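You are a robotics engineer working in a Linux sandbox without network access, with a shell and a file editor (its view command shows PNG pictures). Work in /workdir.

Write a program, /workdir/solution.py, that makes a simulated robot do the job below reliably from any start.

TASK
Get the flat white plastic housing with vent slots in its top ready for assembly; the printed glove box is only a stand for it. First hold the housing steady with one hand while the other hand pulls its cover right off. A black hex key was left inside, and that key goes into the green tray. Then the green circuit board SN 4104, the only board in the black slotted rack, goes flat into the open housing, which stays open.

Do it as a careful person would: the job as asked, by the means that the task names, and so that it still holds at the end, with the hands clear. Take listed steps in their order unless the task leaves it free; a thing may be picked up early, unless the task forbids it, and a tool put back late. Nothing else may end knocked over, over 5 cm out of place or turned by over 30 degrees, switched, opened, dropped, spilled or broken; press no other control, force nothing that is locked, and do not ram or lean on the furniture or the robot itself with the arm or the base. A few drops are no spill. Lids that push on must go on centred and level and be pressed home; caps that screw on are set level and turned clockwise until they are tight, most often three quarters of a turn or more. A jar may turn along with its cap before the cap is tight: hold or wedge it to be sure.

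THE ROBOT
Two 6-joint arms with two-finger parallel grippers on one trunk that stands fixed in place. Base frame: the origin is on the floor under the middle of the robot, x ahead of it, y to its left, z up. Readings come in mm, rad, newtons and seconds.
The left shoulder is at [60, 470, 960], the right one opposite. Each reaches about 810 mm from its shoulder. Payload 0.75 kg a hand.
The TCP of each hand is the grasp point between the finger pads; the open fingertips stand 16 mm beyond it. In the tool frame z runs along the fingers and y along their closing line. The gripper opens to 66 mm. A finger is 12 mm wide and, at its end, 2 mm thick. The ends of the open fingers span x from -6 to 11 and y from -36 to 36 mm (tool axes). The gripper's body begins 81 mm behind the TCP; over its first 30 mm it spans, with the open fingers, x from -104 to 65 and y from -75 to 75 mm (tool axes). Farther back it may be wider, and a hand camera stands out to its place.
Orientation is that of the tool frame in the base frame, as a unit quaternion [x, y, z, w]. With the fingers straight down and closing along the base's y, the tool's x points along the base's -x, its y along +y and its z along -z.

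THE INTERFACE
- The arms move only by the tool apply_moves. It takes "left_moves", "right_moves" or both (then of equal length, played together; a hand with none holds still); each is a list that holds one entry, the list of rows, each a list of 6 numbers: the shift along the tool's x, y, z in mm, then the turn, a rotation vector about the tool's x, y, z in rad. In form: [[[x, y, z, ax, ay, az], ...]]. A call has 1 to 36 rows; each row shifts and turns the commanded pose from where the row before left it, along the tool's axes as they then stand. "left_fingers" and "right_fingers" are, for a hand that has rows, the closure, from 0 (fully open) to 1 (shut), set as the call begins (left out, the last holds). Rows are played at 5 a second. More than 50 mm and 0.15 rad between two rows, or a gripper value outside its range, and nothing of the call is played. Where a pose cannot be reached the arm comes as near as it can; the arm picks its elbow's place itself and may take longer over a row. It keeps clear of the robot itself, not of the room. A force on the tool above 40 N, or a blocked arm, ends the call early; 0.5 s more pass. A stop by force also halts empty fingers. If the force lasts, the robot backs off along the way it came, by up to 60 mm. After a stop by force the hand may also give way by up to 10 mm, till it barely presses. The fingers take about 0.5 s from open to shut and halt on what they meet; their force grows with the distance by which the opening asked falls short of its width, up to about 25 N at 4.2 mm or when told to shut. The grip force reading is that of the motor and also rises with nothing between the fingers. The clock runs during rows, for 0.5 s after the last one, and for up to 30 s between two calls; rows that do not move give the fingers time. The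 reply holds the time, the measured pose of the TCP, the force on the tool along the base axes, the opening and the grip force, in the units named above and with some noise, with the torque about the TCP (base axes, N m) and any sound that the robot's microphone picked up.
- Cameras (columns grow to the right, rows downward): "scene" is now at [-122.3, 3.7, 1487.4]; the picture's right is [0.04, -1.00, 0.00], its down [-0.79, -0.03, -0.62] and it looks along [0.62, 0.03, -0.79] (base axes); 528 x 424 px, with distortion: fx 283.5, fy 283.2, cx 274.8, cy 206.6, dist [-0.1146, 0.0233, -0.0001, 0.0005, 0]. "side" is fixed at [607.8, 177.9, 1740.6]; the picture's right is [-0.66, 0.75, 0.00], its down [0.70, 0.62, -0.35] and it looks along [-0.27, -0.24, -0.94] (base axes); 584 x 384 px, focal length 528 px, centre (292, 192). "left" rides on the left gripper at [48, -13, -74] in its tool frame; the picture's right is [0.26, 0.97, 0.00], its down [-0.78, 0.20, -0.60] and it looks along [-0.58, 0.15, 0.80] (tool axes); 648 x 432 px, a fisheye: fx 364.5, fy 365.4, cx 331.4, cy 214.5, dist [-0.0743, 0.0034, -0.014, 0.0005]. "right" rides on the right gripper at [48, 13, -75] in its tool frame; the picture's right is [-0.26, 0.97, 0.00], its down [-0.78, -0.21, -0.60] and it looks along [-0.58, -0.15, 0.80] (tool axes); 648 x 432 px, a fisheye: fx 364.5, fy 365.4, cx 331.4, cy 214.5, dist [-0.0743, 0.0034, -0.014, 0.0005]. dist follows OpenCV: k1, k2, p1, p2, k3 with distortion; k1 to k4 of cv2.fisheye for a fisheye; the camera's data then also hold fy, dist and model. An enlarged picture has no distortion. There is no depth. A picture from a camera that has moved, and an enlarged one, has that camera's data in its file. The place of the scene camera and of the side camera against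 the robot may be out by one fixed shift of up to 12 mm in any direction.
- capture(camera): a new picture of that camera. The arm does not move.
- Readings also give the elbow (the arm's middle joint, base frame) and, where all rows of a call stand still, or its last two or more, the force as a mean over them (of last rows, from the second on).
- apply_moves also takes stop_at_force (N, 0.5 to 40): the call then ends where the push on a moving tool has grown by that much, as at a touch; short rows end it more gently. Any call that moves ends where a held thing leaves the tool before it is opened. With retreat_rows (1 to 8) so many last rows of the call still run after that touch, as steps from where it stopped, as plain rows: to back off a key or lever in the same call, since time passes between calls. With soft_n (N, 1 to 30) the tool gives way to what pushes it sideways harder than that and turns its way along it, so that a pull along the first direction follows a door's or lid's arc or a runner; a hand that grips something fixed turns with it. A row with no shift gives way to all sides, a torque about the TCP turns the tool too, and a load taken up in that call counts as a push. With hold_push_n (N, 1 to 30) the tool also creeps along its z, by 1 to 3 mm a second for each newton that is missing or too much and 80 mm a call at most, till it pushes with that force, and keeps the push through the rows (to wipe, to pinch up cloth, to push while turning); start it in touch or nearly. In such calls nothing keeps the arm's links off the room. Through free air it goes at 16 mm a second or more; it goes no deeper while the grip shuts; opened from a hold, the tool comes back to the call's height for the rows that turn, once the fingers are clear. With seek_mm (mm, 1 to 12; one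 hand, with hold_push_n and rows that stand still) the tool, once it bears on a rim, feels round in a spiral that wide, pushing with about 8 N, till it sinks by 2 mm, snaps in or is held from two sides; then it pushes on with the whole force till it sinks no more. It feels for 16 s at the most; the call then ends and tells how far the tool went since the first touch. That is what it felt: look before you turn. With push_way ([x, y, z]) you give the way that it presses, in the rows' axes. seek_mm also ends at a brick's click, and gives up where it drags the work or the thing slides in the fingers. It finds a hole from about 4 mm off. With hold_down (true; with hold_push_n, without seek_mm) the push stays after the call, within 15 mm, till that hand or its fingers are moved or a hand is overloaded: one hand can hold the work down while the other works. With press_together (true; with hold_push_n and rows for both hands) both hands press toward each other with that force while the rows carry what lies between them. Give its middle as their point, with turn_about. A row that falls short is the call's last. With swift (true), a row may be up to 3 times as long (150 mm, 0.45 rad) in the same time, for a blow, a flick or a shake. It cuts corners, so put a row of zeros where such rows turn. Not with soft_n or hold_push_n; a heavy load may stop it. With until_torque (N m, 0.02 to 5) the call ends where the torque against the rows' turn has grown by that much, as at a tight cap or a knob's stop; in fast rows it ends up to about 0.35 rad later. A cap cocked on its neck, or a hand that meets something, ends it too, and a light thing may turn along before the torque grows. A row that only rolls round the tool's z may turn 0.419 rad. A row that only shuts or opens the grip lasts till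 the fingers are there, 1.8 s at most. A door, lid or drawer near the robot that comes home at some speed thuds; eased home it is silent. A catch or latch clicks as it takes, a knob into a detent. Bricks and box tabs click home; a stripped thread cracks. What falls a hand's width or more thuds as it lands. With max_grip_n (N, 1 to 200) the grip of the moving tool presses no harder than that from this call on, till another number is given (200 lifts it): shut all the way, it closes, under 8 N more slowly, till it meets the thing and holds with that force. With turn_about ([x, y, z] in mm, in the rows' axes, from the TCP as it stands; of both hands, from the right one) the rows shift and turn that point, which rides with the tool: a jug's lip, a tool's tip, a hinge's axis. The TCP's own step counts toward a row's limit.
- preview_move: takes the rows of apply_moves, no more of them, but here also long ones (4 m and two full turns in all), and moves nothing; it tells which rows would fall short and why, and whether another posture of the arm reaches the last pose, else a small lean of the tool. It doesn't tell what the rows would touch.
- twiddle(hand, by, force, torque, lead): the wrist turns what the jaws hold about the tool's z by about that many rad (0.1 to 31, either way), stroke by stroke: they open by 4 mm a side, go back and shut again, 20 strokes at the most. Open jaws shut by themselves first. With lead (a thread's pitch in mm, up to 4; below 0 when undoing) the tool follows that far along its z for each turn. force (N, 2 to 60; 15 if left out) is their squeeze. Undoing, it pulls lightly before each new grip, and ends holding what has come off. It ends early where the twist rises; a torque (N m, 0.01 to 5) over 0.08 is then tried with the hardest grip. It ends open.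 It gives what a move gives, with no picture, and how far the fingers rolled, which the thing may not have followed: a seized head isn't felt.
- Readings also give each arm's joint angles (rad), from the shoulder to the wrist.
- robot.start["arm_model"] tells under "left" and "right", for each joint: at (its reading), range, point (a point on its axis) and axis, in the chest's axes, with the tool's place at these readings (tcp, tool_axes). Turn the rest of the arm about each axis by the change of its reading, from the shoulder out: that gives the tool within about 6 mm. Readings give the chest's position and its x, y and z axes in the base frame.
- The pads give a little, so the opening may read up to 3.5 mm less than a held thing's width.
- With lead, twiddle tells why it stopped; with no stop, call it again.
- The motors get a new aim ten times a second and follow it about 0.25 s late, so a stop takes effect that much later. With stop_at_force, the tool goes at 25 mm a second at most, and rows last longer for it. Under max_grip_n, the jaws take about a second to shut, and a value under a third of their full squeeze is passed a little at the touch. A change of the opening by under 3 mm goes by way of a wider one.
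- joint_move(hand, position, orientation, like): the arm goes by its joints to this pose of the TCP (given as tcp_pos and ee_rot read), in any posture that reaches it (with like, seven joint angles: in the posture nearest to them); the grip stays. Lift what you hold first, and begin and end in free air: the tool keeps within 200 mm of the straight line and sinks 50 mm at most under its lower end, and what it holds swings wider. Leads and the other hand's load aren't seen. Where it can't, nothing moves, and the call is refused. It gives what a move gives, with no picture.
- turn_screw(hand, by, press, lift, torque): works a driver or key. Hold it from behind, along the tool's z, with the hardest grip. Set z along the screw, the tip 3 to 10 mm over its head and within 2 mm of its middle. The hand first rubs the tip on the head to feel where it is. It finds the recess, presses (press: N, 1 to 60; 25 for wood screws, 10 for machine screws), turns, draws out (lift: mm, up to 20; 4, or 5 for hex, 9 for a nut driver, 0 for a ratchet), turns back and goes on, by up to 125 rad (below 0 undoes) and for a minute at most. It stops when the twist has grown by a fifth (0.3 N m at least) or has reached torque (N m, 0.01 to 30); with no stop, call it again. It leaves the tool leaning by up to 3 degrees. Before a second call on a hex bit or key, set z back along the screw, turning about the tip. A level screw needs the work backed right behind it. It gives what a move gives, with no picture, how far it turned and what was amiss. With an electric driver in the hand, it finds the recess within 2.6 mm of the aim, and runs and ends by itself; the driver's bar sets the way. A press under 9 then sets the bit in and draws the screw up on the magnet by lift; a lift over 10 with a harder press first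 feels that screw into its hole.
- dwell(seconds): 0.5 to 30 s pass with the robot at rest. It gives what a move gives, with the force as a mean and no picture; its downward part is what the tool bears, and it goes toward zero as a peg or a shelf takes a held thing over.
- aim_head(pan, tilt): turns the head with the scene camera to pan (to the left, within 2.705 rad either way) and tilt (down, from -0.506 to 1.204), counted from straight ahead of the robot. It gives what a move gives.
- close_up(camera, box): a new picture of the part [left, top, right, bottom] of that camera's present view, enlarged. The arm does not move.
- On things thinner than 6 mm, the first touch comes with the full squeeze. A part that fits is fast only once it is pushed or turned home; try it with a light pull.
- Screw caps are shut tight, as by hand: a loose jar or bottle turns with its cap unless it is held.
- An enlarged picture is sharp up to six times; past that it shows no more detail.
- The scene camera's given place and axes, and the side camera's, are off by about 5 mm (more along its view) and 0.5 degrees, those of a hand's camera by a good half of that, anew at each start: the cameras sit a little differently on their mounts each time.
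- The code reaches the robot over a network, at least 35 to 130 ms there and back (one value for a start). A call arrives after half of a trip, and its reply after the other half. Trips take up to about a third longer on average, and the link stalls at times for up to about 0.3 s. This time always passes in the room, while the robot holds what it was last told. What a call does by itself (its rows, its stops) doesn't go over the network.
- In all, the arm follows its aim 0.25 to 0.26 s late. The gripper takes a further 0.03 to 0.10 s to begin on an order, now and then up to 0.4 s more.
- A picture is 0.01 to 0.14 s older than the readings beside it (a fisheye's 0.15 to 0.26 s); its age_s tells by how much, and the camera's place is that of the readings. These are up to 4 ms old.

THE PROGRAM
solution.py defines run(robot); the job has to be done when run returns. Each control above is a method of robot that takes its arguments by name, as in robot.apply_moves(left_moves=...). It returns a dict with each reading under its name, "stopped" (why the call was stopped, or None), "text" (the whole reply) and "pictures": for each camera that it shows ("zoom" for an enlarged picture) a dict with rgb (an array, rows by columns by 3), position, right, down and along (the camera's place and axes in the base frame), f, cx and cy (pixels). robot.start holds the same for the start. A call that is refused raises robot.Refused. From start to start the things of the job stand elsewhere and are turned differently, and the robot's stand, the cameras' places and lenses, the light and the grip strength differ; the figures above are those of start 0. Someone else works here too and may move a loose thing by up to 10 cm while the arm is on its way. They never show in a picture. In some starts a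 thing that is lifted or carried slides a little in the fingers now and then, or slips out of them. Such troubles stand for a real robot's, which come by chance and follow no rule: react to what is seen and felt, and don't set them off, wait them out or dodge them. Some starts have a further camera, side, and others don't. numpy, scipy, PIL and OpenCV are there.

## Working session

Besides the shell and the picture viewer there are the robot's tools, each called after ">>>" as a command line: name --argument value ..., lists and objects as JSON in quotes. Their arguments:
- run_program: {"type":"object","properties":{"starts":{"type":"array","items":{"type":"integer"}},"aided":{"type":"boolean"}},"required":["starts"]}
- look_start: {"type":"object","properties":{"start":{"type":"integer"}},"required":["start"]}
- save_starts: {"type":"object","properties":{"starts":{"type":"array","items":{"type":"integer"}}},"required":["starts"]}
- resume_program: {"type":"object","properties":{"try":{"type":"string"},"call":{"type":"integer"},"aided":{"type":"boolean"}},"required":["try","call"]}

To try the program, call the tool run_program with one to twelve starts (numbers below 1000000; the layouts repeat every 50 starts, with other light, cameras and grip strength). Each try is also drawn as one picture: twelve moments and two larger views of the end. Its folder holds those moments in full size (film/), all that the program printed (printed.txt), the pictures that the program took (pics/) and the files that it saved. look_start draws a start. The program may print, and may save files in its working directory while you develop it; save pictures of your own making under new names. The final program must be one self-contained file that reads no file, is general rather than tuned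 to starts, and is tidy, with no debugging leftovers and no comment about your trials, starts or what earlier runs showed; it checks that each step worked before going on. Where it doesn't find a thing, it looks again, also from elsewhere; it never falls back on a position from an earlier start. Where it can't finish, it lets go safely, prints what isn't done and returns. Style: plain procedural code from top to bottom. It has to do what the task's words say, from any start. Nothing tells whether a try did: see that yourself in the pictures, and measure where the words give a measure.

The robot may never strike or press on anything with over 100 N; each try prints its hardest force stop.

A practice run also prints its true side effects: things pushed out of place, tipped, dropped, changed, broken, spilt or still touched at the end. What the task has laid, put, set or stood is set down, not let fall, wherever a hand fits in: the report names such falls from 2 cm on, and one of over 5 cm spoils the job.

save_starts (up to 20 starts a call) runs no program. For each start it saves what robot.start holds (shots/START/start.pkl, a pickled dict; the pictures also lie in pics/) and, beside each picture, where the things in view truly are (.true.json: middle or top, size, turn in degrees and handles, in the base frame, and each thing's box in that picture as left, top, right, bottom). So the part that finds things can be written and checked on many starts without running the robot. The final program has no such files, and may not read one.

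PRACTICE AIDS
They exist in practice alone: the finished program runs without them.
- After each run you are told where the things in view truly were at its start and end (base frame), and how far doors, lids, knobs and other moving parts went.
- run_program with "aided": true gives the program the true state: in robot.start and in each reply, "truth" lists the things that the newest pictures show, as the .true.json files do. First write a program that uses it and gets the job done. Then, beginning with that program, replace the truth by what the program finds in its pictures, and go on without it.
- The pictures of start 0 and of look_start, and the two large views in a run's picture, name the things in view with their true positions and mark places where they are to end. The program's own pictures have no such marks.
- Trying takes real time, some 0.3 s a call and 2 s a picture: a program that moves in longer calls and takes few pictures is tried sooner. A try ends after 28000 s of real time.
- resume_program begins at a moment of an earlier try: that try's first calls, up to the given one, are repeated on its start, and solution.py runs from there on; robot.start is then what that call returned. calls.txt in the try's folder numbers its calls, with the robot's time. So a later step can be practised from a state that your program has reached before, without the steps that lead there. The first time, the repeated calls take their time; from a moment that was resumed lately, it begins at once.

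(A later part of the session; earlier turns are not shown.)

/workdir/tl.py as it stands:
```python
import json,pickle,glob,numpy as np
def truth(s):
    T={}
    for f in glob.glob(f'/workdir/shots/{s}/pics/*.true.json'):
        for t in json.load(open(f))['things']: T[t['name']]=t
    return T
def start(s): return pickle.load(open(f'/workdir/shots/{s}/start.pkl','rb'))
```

View /workdir/m_scene.png

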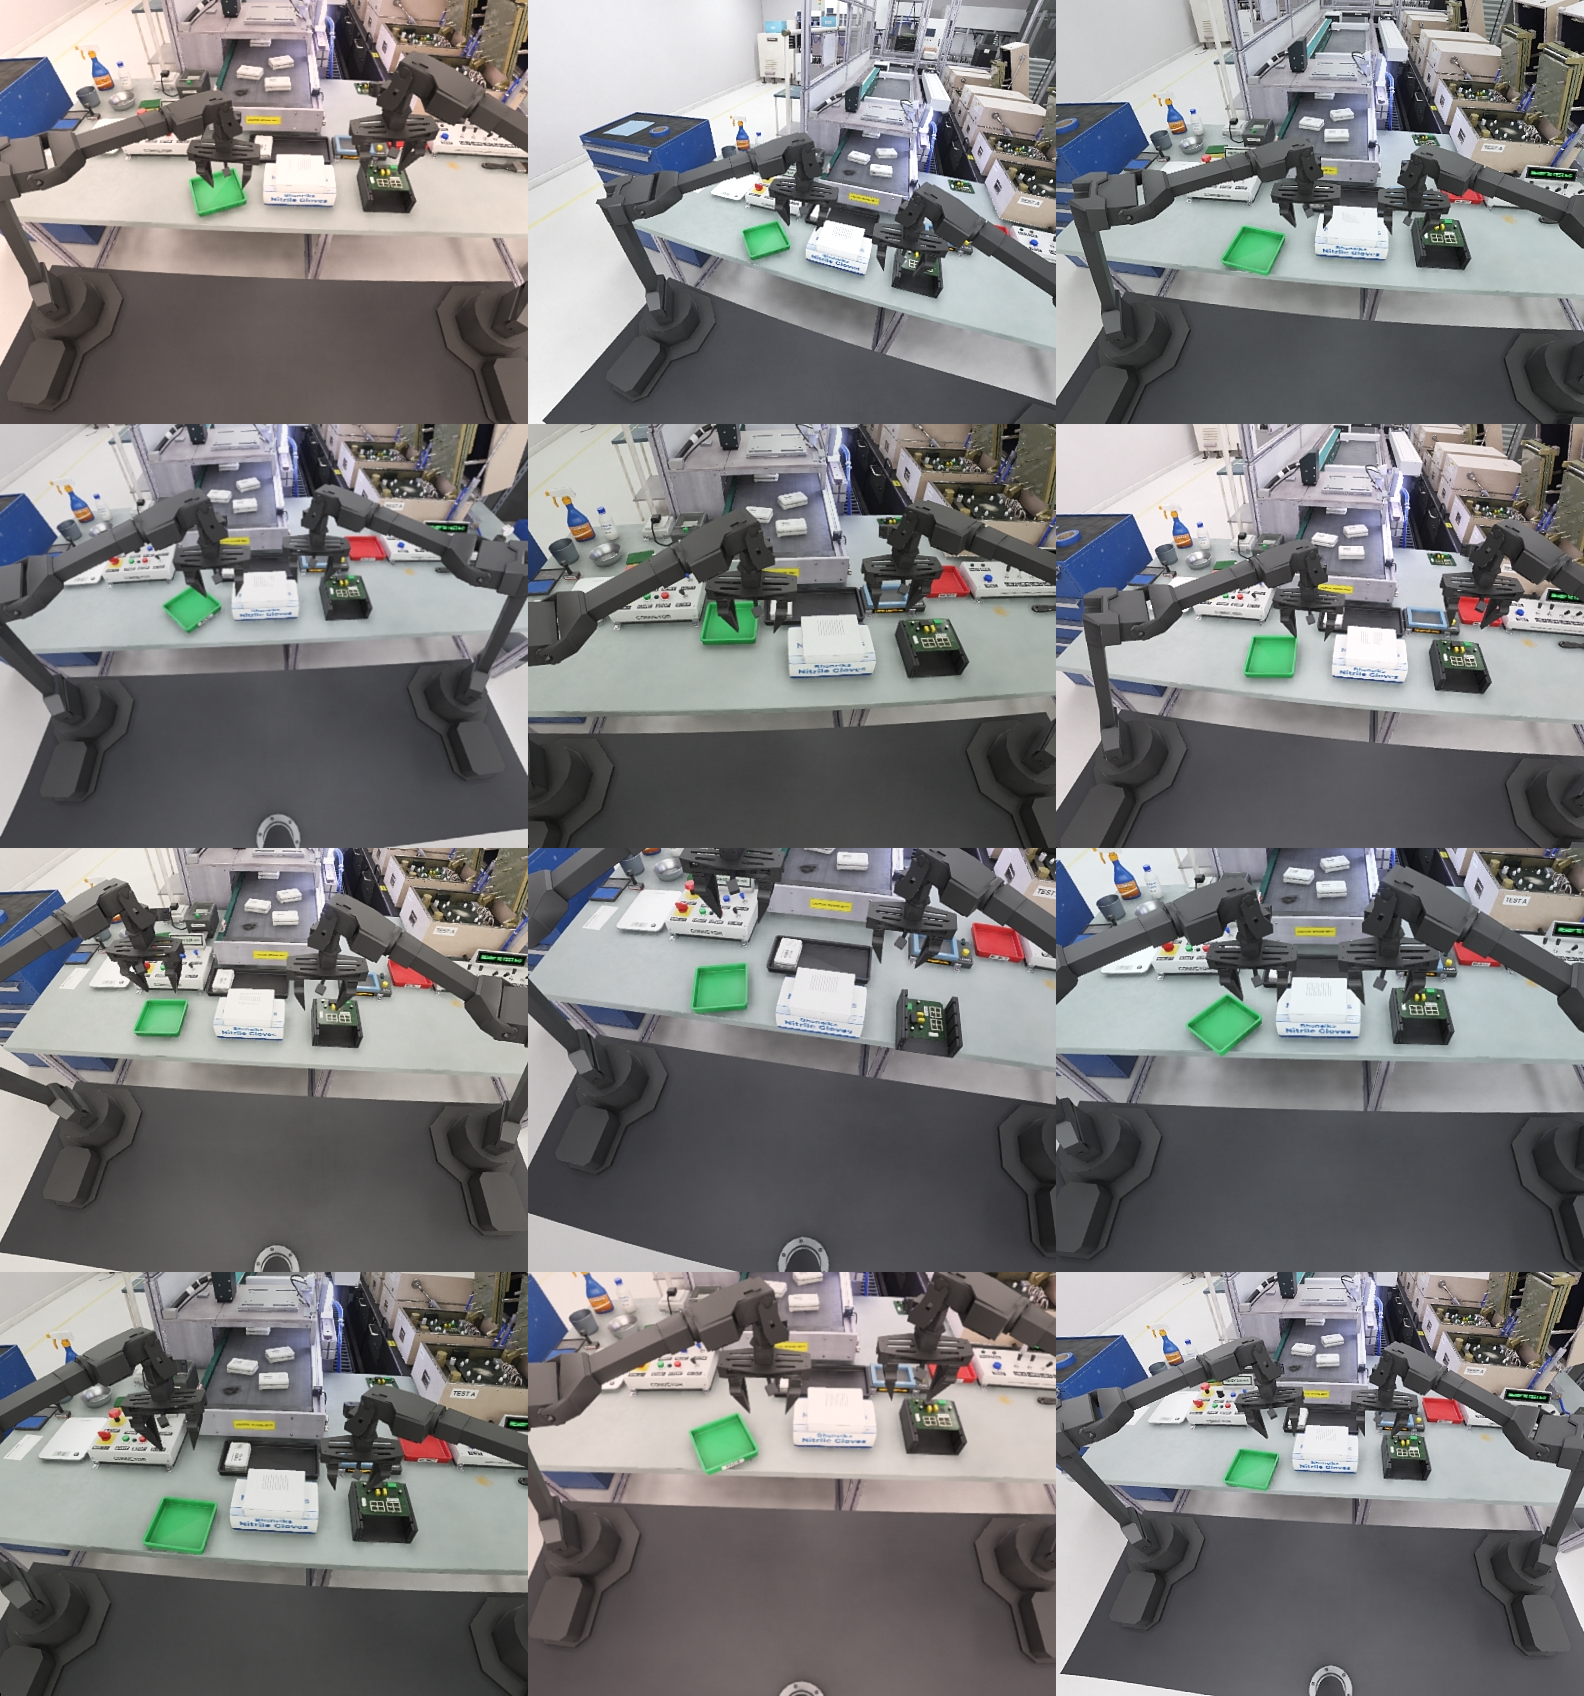

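View /workdir/m_side.png

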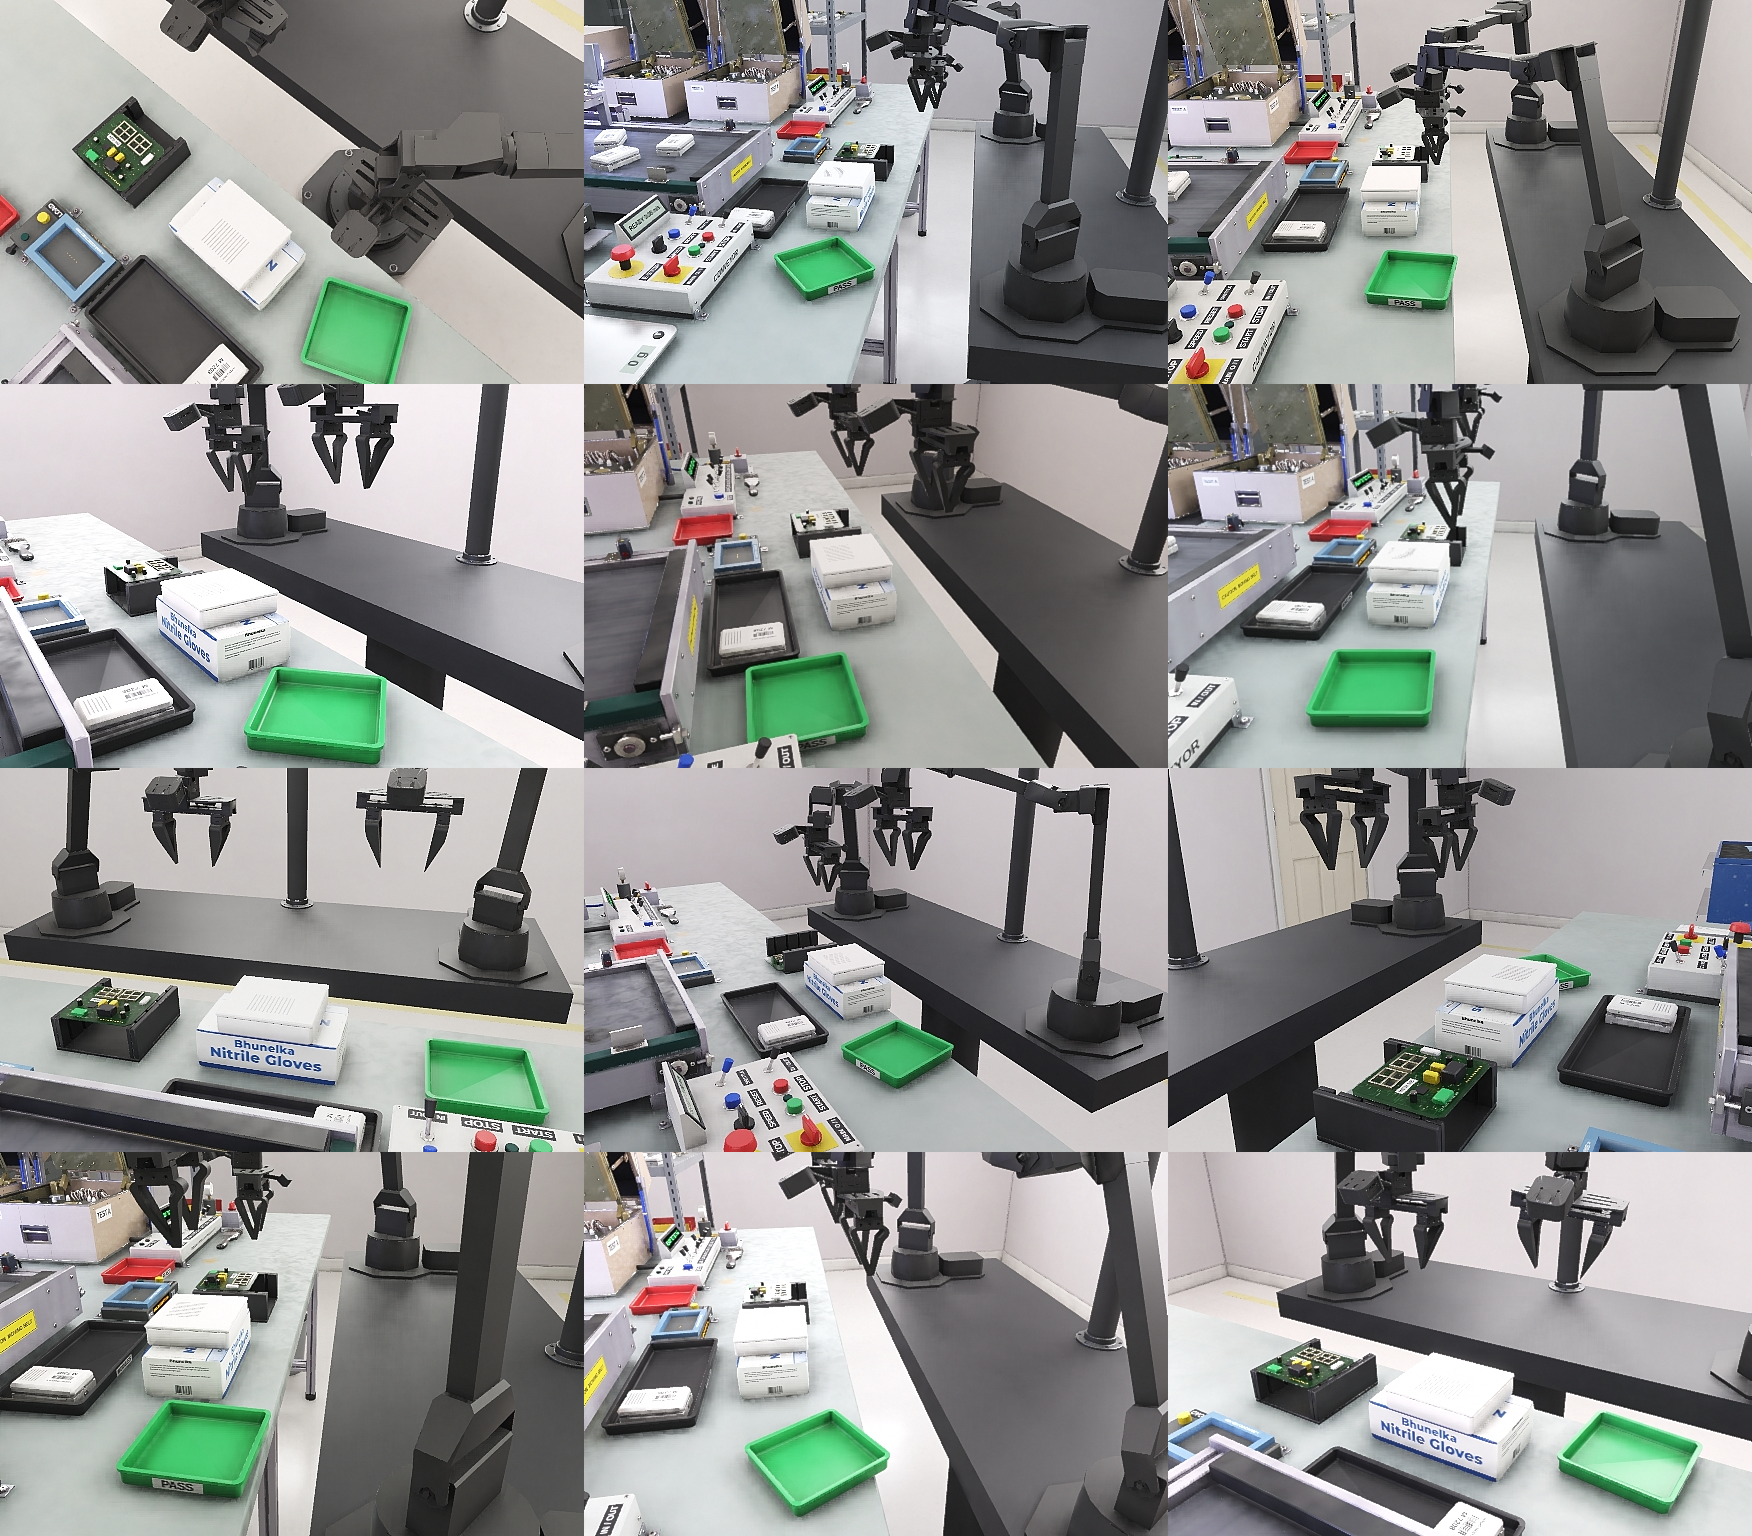

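>>> save_starts --starts '[40,41,42,43,44,45,46,47,48,49,57,64,68,75,76,79,81,82,107,114]'

```text
shots/40: start.pkl, pics/000_scene.true.json, pics/000_right.true.json, pics/000_left.true.json, pics/000_side.true.json
shots/41: start.pkl, pics/000_scene.true.json, pics/000_right.true.json, pics/000_left.true.json, pics/000_side.true.json
shots/42: start.pkl, pics/000_scene.true.json, pics/000_right.true.json, pics/000_left.true.json, pics/000_side.true.json
shots/43: start.pkl, pics/000_scene.true.json, pics/000_right.true.json, pics/000_left.true.json, pics/000_side.true.json
shots/44: start.pkl, pics/000_scene.true.json, pics/000_right.true.json, pics/000_left.true.json, pics/000_side.true.json
shots/45: start.pkl, pics/000_scene.true.json, pics/000_right.true.json, pics/000_left.true.json, pics/000_side.true.json
shots/46: start.pkl, pics/000_scene.true.json, pics/000_right.true.json, pics/000_left.true.json, pics/000_side.true.json
shots/47: start.pkl, pics/000_scene.true.json, pics/000_right.true.json, pics/000_left.true.json, pics/000_side.true.json
shots/48: start.pkl, pics/000_scene.true.json, pics/000_right.true.json, pics/000_left.true.json, pics/000_side.true.json
shots/49: start.pkl, pics/000_scene.true.json, pics/000_right.true.json, pics/000_left.true.json, pics/000_side.true.json
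shots/57: start.pkl, pics/000_scene.true.json, pics/000_right.true.json, pics/000_left.true.json, pics/000_side.true.json
shots/64: start.pkl, pics/000_scene.true.json, pics/000_right.true.json, pics/000_left.true.json, pics/000_side.true.json
shots/68: start.pkl, pics/000_scene.true.json, pics/000_right.true.json, pics/000_left.true.json, pics/000_side.true.json
shots/75: start.pkl, pics/000_scene.true.json, pics/000_right.true.json, pics/000_left.true.json, pics/000_side.true.json
shots/76: start.pkl, pics/000_scene.true.json, pics/000_right.true.json, pics/000_left.true.json, pics/000_side.true.json
shots/79: start.pkl, pics/000_scene.true.json, pics/000_right.true.json, pics/000_left.true.json, pics/000_side.true.json
shots/81: start.pkl, pics/000_scene.true.json, pics/000_right.true.json, pics/000_left.true.json, pics/000_side.true.json
shots/82: start.pkl, pics/000_scene.true.json, pics/000_right.true.json, pics/000_left.true.json, pics/000_side.true.json
shots/107: start.pkl, pics/000_scene.true.json, pics/000_right.true.json, pics/000_left.true.json, pics/000_side.true.json
shots/114: start.pkl, pics/000_scene.true.json, pics/000_right.true.json, pics/000_left.true.json, pics/000_side.true.json
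```

```bash
cd /workdir; python3 -c "
from tl import *
from PIL import Image
import cv2
tiles=[]
for s in [7,14,18,25,26,29,31,32]:
    S=start(s)
    row=[]
    for cam in ['scene','side','right']:
        im=S['pictures'][cam]['rgb']
        T={t['name']:t for t in json.load(open(f'shots/{s}/pics/000_{cam}.true.json'))['things']}
        b=[T[n]['box'] for n in ['circuit board','board rack'] if n in T]
        if not b: row.append(np.zeros((330,440,3),np.uint8)); continue
        b=np.array(b); cx=(b[:,0].min()+b[:,2].max())/2; cy=(b[:,1].min()+b[:,3].max())/2; w=max(b[:,2].max()-b[:,0].min(),(b[:,3].max()-b[:,1].min())*4/3)*1.3
        k=440/w
        M=np.array([[k,0,220-k*cx],[0,k,165-k*cy]])
        row.append(cv2.warpAffine(im,M,(440,330),flags=cv2.INTER_CUBIC))
    tiles.append(np.hstack(row))
Image.fromarray(np.vstack(tiles[:4])).save('a.png');Image.fromarray(np.vstack(tiles[4:])).save('b.png')
"
```

```text
(no output)
```

View /workdir/a.png

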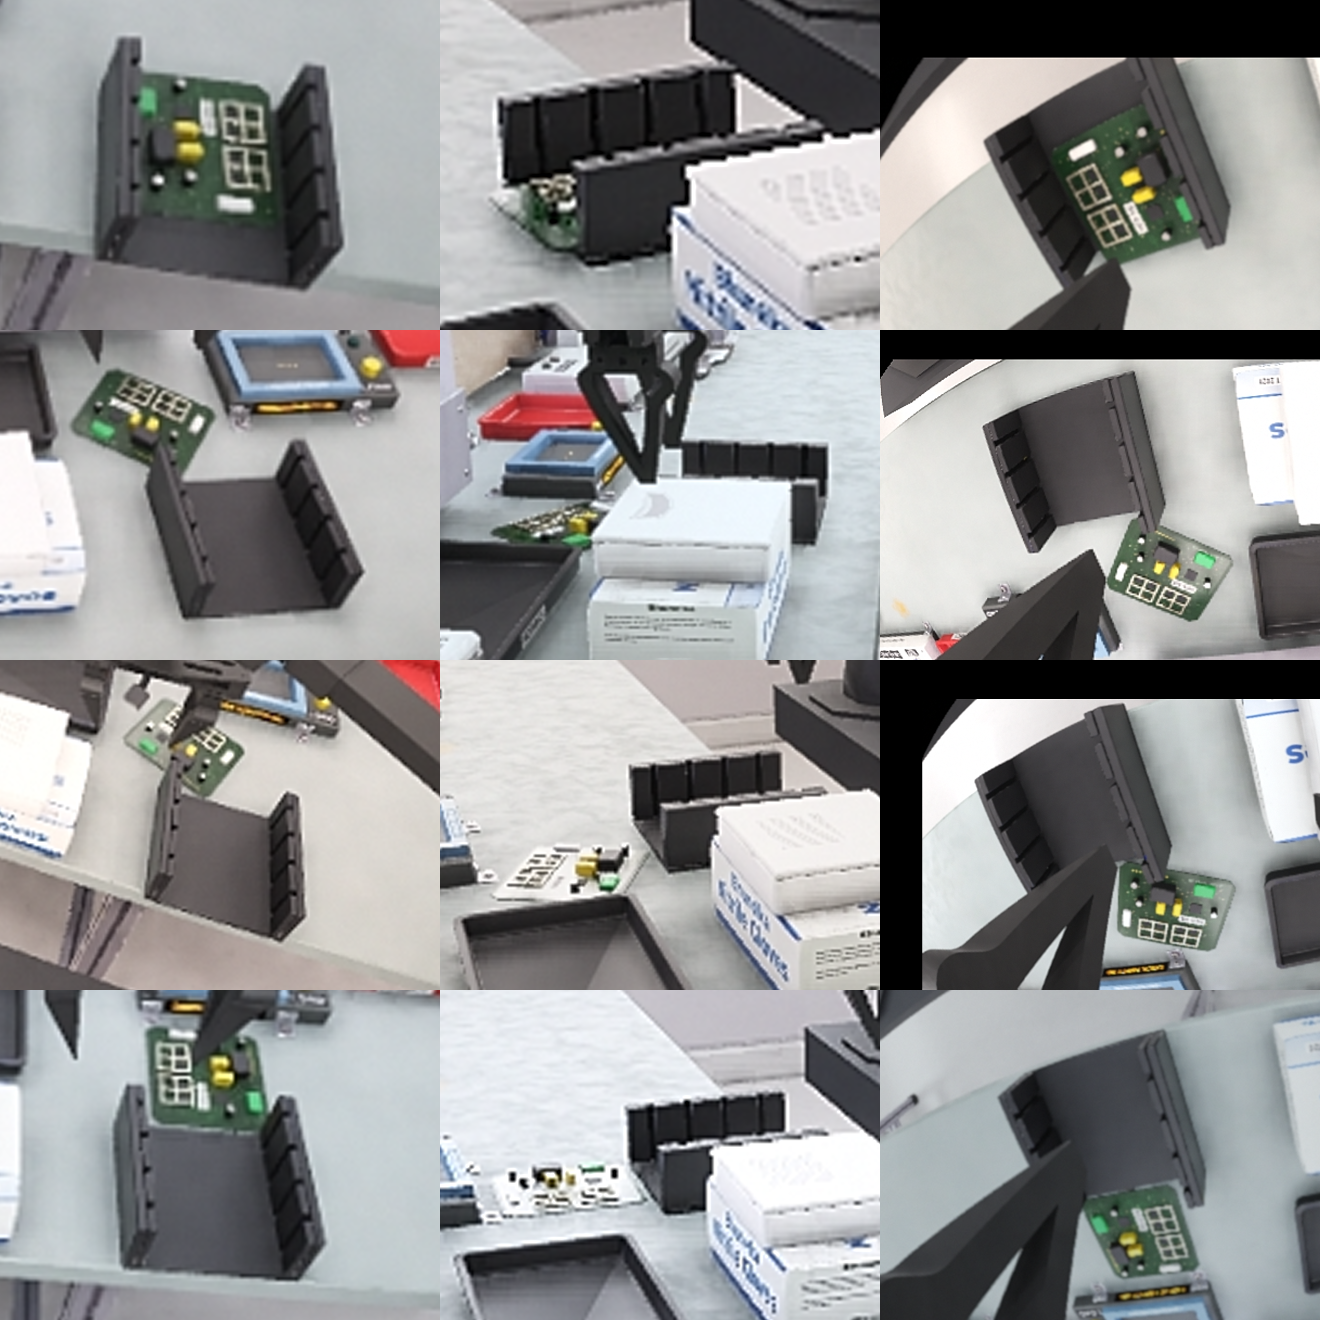

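View /workdir/b.png

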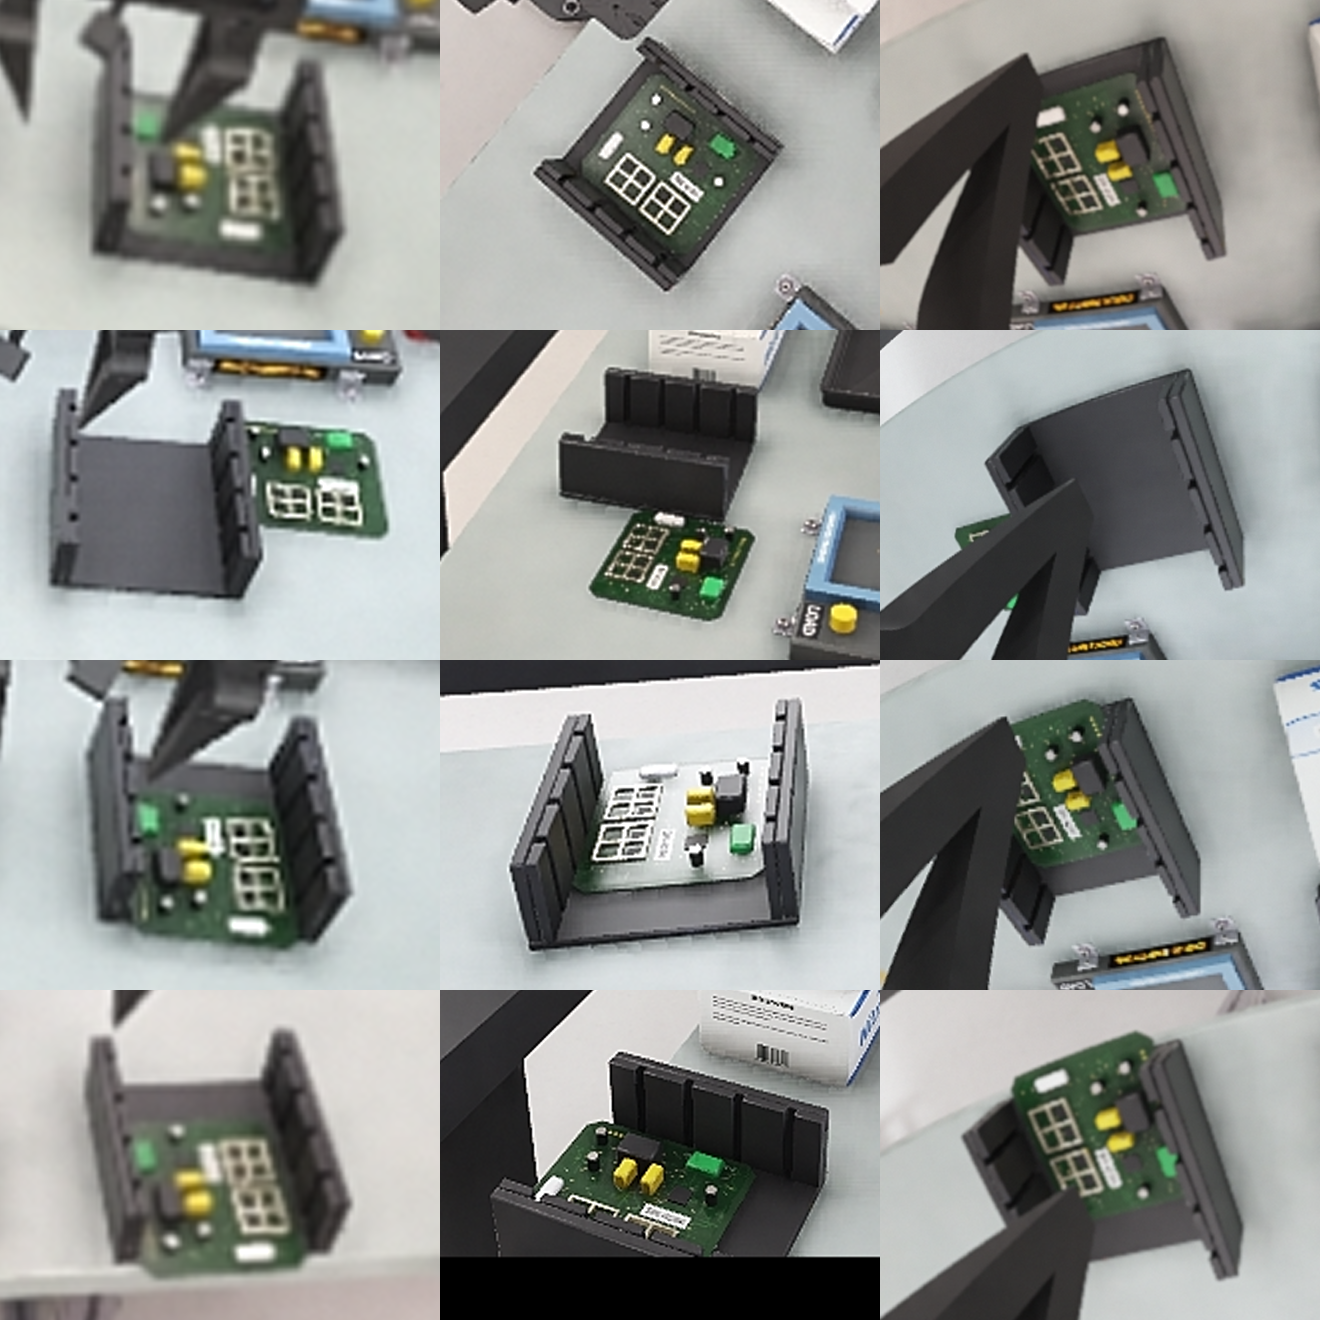

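```bash
cd /workdir; python3 -c "
from tl import *
for s in list(range(40,50))+[57,64,68,75,76,79,81,82,107,114]:
    T=truth(s)
    def f(n):
        t=T.get(n)
        if not t: return [None]
        return (t['centre'],t['yaw'],t['tilt'])
    print(s,'H',*f('board housing'),'| R',*f('board rack'),'| B',*f('circuit board'),'| T',*f('pass tray'),'| P',*f('parts tray'),'| M',*f('radio module'))
for s in range(40):
    T=truth(s)
    h=np.array(T['board housing']['centre'])
    print(s,h[:2],[(n,(np.array(T[n]['centre'])-h)[:2].tolist()) for n in ['parts tray','radio module','belt direction switch','firmware button','pass tray'] if n in T])
" | sed 's/\.0//g'
cat > solution.py <<'E'
import numpy as np
def run(robot):
    T={t['name']:t for t in robot.start['truth']} if isinstance(robot.start['truth'],list) else robot.start['truth']
    print(robot.start['truth'])
    for cam in ['scene','side']:
        p=robot.start['pictures'][cam]
        for n in ['housing cover','circuit board']:
            c=np.array(T[n]['centre'])-p['position']
            u=p['cx']+p['f']*(c@p['right'])/(c@p['along']); v=p['cy']+p['f']*(c@p['down'])/(c@p['along'])
            w=p['f']*110/(c@p['along'])
            r=robot.close_up(camera=cam,box=[int(u-w),int(v-w*.75),int(u+w),int(v+w*.75)])
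            print(r['text'], {k:(v if k!='rgb' else v.shape) for k,v in r['pictures']['zoom'].items()})
E
```

```text
40 H [440, -49, 880] -90 0 | R [440, -319, 830] -90 0 | B [459, -319, 868] -90 0 | T [390, 168, 812] -114 0 | P [632, -19, 811] -90 0 | M [632, 76, 819] -2 0
41 H [490, 46, 880] -90 0 | R [490, -224, 830] -90 0 | B [508, -224, 868] -90 0 | T [516, 358, 812] -72 0 | P [682, 76, 811] -90 0 | M [682, 171, 819] -2 0
42 H [440, -94, 880] -90 0 | R [440, -364, 830] -90 0 | B [459, -364, 868] -90 0 | T [380, 172, 812] 144 0 | P [632, -64, 811] -90 0 | M [632, 31, 819] -2 0
43 H [390, 80, 880] -90 0 | R [390, -190, 830] -90 0 | B [408, -190, 868] -90 0 | T [349, 362, 812] -136 0 | P [582, 110, 811] -90 0 | M [582, 205, 819] -2 0
44 H [373, 50, 880] -90 0 | R [373, -220, 830] -90 0 | B [352, -218, 814] 0 0 | T [355, 256, 812] 90 0 | P [565, 80, 811] -90 0 | M [565, 175, 819] -2 0
45 H [449, 100, 880] -90 0 | R [449, -170, 830] -90 0 | B [468, -170, 868] -90 0 | T [506, 406, 812] 38 0 | P [641, 130, 811] -90 0 | M [641, 225, 819] -2 0
46 H [390, 29, 880] -90 0 | R [390, -241, 830] -90 0 | B [408, -241, 868] -90 0 | T [345, 301, 812] -40 0 | P [582, 59, 811] -90 0 | M [582, 154, 819] -2 0
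47 H [390, -73, 880] -90 0 | R [390, -343, 830] -90 0 | B [408, -343, 868] -90 0 | T [365, 195, 812] 77 0 | P [582, -43, 811] -90 0 | M [582, 52, 819] -2 0
48 H [356, 100, 880] -90 0 | R [356, -170, 830] -90 0 | B [516, -194, 808] -98 0 | T [421, 375, 812] -83 0 | P [548, 130, 811] -90 0 | M [548, 225, 819] -2 0
49 H [418, 50, 880] -90 0 | R [418, -220, 830] -90 0 | B [436, -220, 868] -90 0 | T [404, 330, 812] 0 0 | P [610, 80, 811] -90 0 | M [610, 175, 819] -2 0
57 H [354, 50, 880] -90 0 | R [354, -220, 830] -90 0 | B [383, -219, 814] 2 0 | T [391, 336, 812] 105 0 | P [546, 80, 811] -90 0 | M [546, 175, 819] -2 0
64 H [340, -74, 880] -90 0 | R [340, -344, 830] -90 0 | B [499, -290, 808] 54 0 | T [317, 232, 812] 17 0 | P [532, -44, 811] -90 0 | M [532, 51, 819] -2 0
68 H [367, 100, 880] -90 0 | R [367, -170, 830] -90 0 | B [519, -124, 808] 64 0 | T [444, 389, 812] -23 0 | P [559, 130, 811] -90 0 | M [559, 225, 819] -2 0
75 H [374, 50, 880] -90 0 | R [374, -220, 830] -90 0 | B [516, -239, 808] 179 0 | T [447, 363, 812] 147 0 | P [566, 80, 811] -90 0 | M [566, 175, 819] -2 0
76 H [490, 95, 880] -90 0 | R [490, -175, 830] -90 0 | B [493, -176, 814] 1 0 | T [526, 406, 812] 48 0 | P [682, 125, 811] -90 0 | M [682, 220, 819] -2 0
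79 H [390, 134, 880] -90 0 | R [390, -136, 830] -90 0 | B [439, -274, 808] -93 0 | T [369, 404, 812] -58 0 | P [582, 164, 811] -90 0 | M [582, 259, 819] -2 0
81 H [440, 10, 880] -90 0 | R [440, -260, 830] -90 0 | B [416, -263, 814] 0 0 | T [411, 267, 812] -155 0 | P [632, 40, 811] -90 0 | M [632, 135, 819] -2 0
82 H [378, 50, 880] -90 0 | R [378, -220, 830] -90 0 | B [351, -218, 814] 0 0 | T [403, 308, 812] -90 0 | P [570, 80, 811] -90 0 | M [570, 175, 819] -2 0
107 H [354, 50, 880] -90 0 | R [354, -220, 830] -90 0 | B [383, -219, 814] 2 0 | T [391, 336, 812] 105 0 | P [546, 80, 811] -90 0 | M [546, 175, 819] -2 0
114 H [340, -74, 880] -90 0 | R [340, -344, 830] -90 0 | B [499, -290, 808] 54 0 | T [317, 232, 812] 17 0 | P [532, -44, 811] -90 0 | M [532, 51, 819] -2 0
0 [490. -52.] [('parts tray', [192, 30]), ('radio module', [192, 125]), ('belt direction switch', [188, 402]), ('pass tray', [-21, 254])]
1 [490. 113.] [('pass tray', [-28, 279])]
2 [440.  -6.] [('parts tray', [192, 30]), ('radio module', [192, 125]), ('belt direction switch', [188, 406]), ('firmware button', [195, -289]), ('pass tray', [-65, 295])]
3 [440.   8.] [('parts tray', [192, 30]), ('radio module', [192, 125]), ('firmware button', [195, -303]), ('pass tray', [-1, 253])]
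4 [ 390. -107.] [('parts tray', [192, 30]), ('radio module', [192, 125]), ('belt direction switch', [188, 407]), ('firmware button', [195, -288]), ('pass tray', [131, 272])]
5 [440. -55.] [('parts tray', [192, 30]), ('radio module', [192, 125]), ('belt direction switch', [188, 405]), ('firmware button', [195, -290]), ('pass tray', [-11, 299])]
6 [440. 120.] [('radio module', [192, 125]), ('belt direction switch', [188, 230]), ('pass tray', [6, 306])]
7 [354.  50.] [('parts tray', [192, 30]), ('radio module', [192, 125]), ('belt direction switch', [274, 300]), ('firmware button', [281, -395]), ('pass tray', [37, 286])]
8 [460.  50.] [('parts tray', [192, 30]), ('radio module', [192, 125]), ('belt direction switch', [218, 300]), ('pass tray', [-27, 257])]
9 [390.  42.] [('parts tray', [192, 30]), ('radio module', [192, 125]), ('belt direction switch', [188, 358]), ('firmware button', [195, -337]), ('pass tray', [-62, 234])]
10 [440. -66.] [('parts tray', [192, 31]), ('radio module', [192, 125]), ('firmware button', [195, -279]), ('pass tray', [-62, 296])]
11 [440.  54.] [('parts tray', [192, 30]), ('radio module', [192, 125]), ('belt direction switch', [188, 346]), ('firmware button', [195, -349]), ('pass tray', [-69, 248])]
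12 [521. 100.] [('pass tray', [-3, 251])]
13 [390. 139.] [('parts tray', [192, 30]), ('radio module', [192, 125]), ('belt direction switch', [188, 261]), ('pass tray', [-21, 236])]
14 [340. -74.] [('parts tray', [192, 30]), ('radio module', [192, 125]), ('belt direction switch', [188, 224]), ('pass tray', [-23, 306])]
15 [490.  74.] [('parts tray', [192, 30]), ('radio module', [192, 125]), ('belt direction switch', [188, 226]), ('pass tray', [-57, 272])]
16 [490.   1.] [('parts tray', [192, 30]), ('radio module', [192, 125]), ('pass tray', [-38, 323])]
17 [390. 124.] [('radio module', [192, 125]), ('belt direction switch', [188, 226]), ('pass tray', [-15, 232])]
18 [367. 100.] [('parts tray', [192, 30]), ('radio module', [192, 125]), ('belt direction switch', [261, 300]), ('pass tray', [77, 289])]
19 [490.  43.] [('parts tray', [192, 30]), ('radio module', [192, 125]), ('belt direction switch', [188, 257]), ('pass tray', [35, 245])]
20 [440.  81.] [('parts tray', [192, 30]), ('radio module', [192, 125]), ('belt direction switch', [188, 269]), ('firmware button', [195, -426]), ('pass tray', [7, 235])]
21 [390. 111.] [('parts tray', [192, 30]), ('radio module', [192, 125]), ('belt direction switch', [188, 239]), ('pass tray', [0, 241])]
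22 [440. 104.] [('parts tray', [192, 30]), ('radio module', [192, 125]), ('belt direction switch', [188, 246]), ('pass tray', [12, 314])]
23 [340.  50.] [('parts tray', [192, 30]), ('radio module', [192, 125]), ('belt direction switch', [238, 300]), ('firmware button', [245, -395]), ('pass tray', [-2, 227])]
24 [440.  -4.] [('parts tray', [192, 30]), ('radio module', [192, 125]), ('belt direction switch', [188, 404]), ('firmware button', [195, -291]), ('pass tray', [-11, 326])]
25 [374.  50.] [('parts tray', [192, 30]), ('radio module', [192, 125]), ('belt direction switch', [254, 300]), ('pass tray', [73, 313])]
26 [490.  95.] [('parts tray', [192, 30]), ('radio module', [192, 125]), ('belt direction switch', [188, 255]), ('pass tray', [36, 311])]
27 [359.  50.] [('parts tray', [192, 30]), ('radio module', [192, 125]), ('belt direction switch', [269, 300]), ('pass tray', [5, 245])]
28 [440.  98.] [('parts tray', [192, 30]), ('radio module', [192, 125]), ('belt direction switch', [188, 252]), ('pass tray', [-15, 311])]
29 [390. 134.] [('radio module', [192, 125]), ('belt direction switch', [188, 216]), ('pass tray', [-21, 270])]
30 [440.  49.] [('parts tray', [192, 30]), ('radio module', [192, 125]), ('belt direction switch', [188, 251]), ('pass tray', [-32, 218])]
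31 [440.  10.] [('parts tray', [192, 30]), ('radio module', [192, 125]), ('belt direction switch', [188, 340]), ('pass tray', [-29, 257])]
32 [378.  50.] [('parts tray', [192, 30]), ('radio module', [192, 125]), ('belt direction switch', [250, 300]), ('pass tray', [25, 258])]
33 [417.  50.] [('parts tray', [192, 30]), ('radio module', [192, 125]), ('belt direction switch', [261, 300]), ('pass tray', [61, 293])]
34 [440.  54.] [('parts tray', [192, 30]), ('radio module', [192, 125]), ('belt direction switch', [188, 346]), ('firmware button', [195, -349]), ('pass tray', [10, 233])]
35 [490.   2.] [('parts tray', [192, 30]), ('radio module', [192, 125]), ('belt direction switch', [188, 348]), ('pass tray', [-52, 305])]
36 [440.  -7.] [('parts tray', [192, 30]), ('radio module', [192, 125]), ('belt direction switch', [188, 357]), ('pass tray', [-10, 296])]
37 [310.  50.] [('parts tray', [192, 30]), ('radio module', [192, 125]), ('belt direction switch', [268, 300]), ('pass tray', [17, 283])]
38 [390.  94.] [('parts tray', [192, 30]), ('radio module', [192, 125]), ('belt direction switch', [188, 256]), ('pass tray', [45, 298])]
39 [390. -53.] [('parts tray', [192, 30]), ('radio module', [192, 125]), ('belt direction switch', [188, 403]), ('firmware button', [195, -292]), ('pass tray', [-49, 303])]
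```

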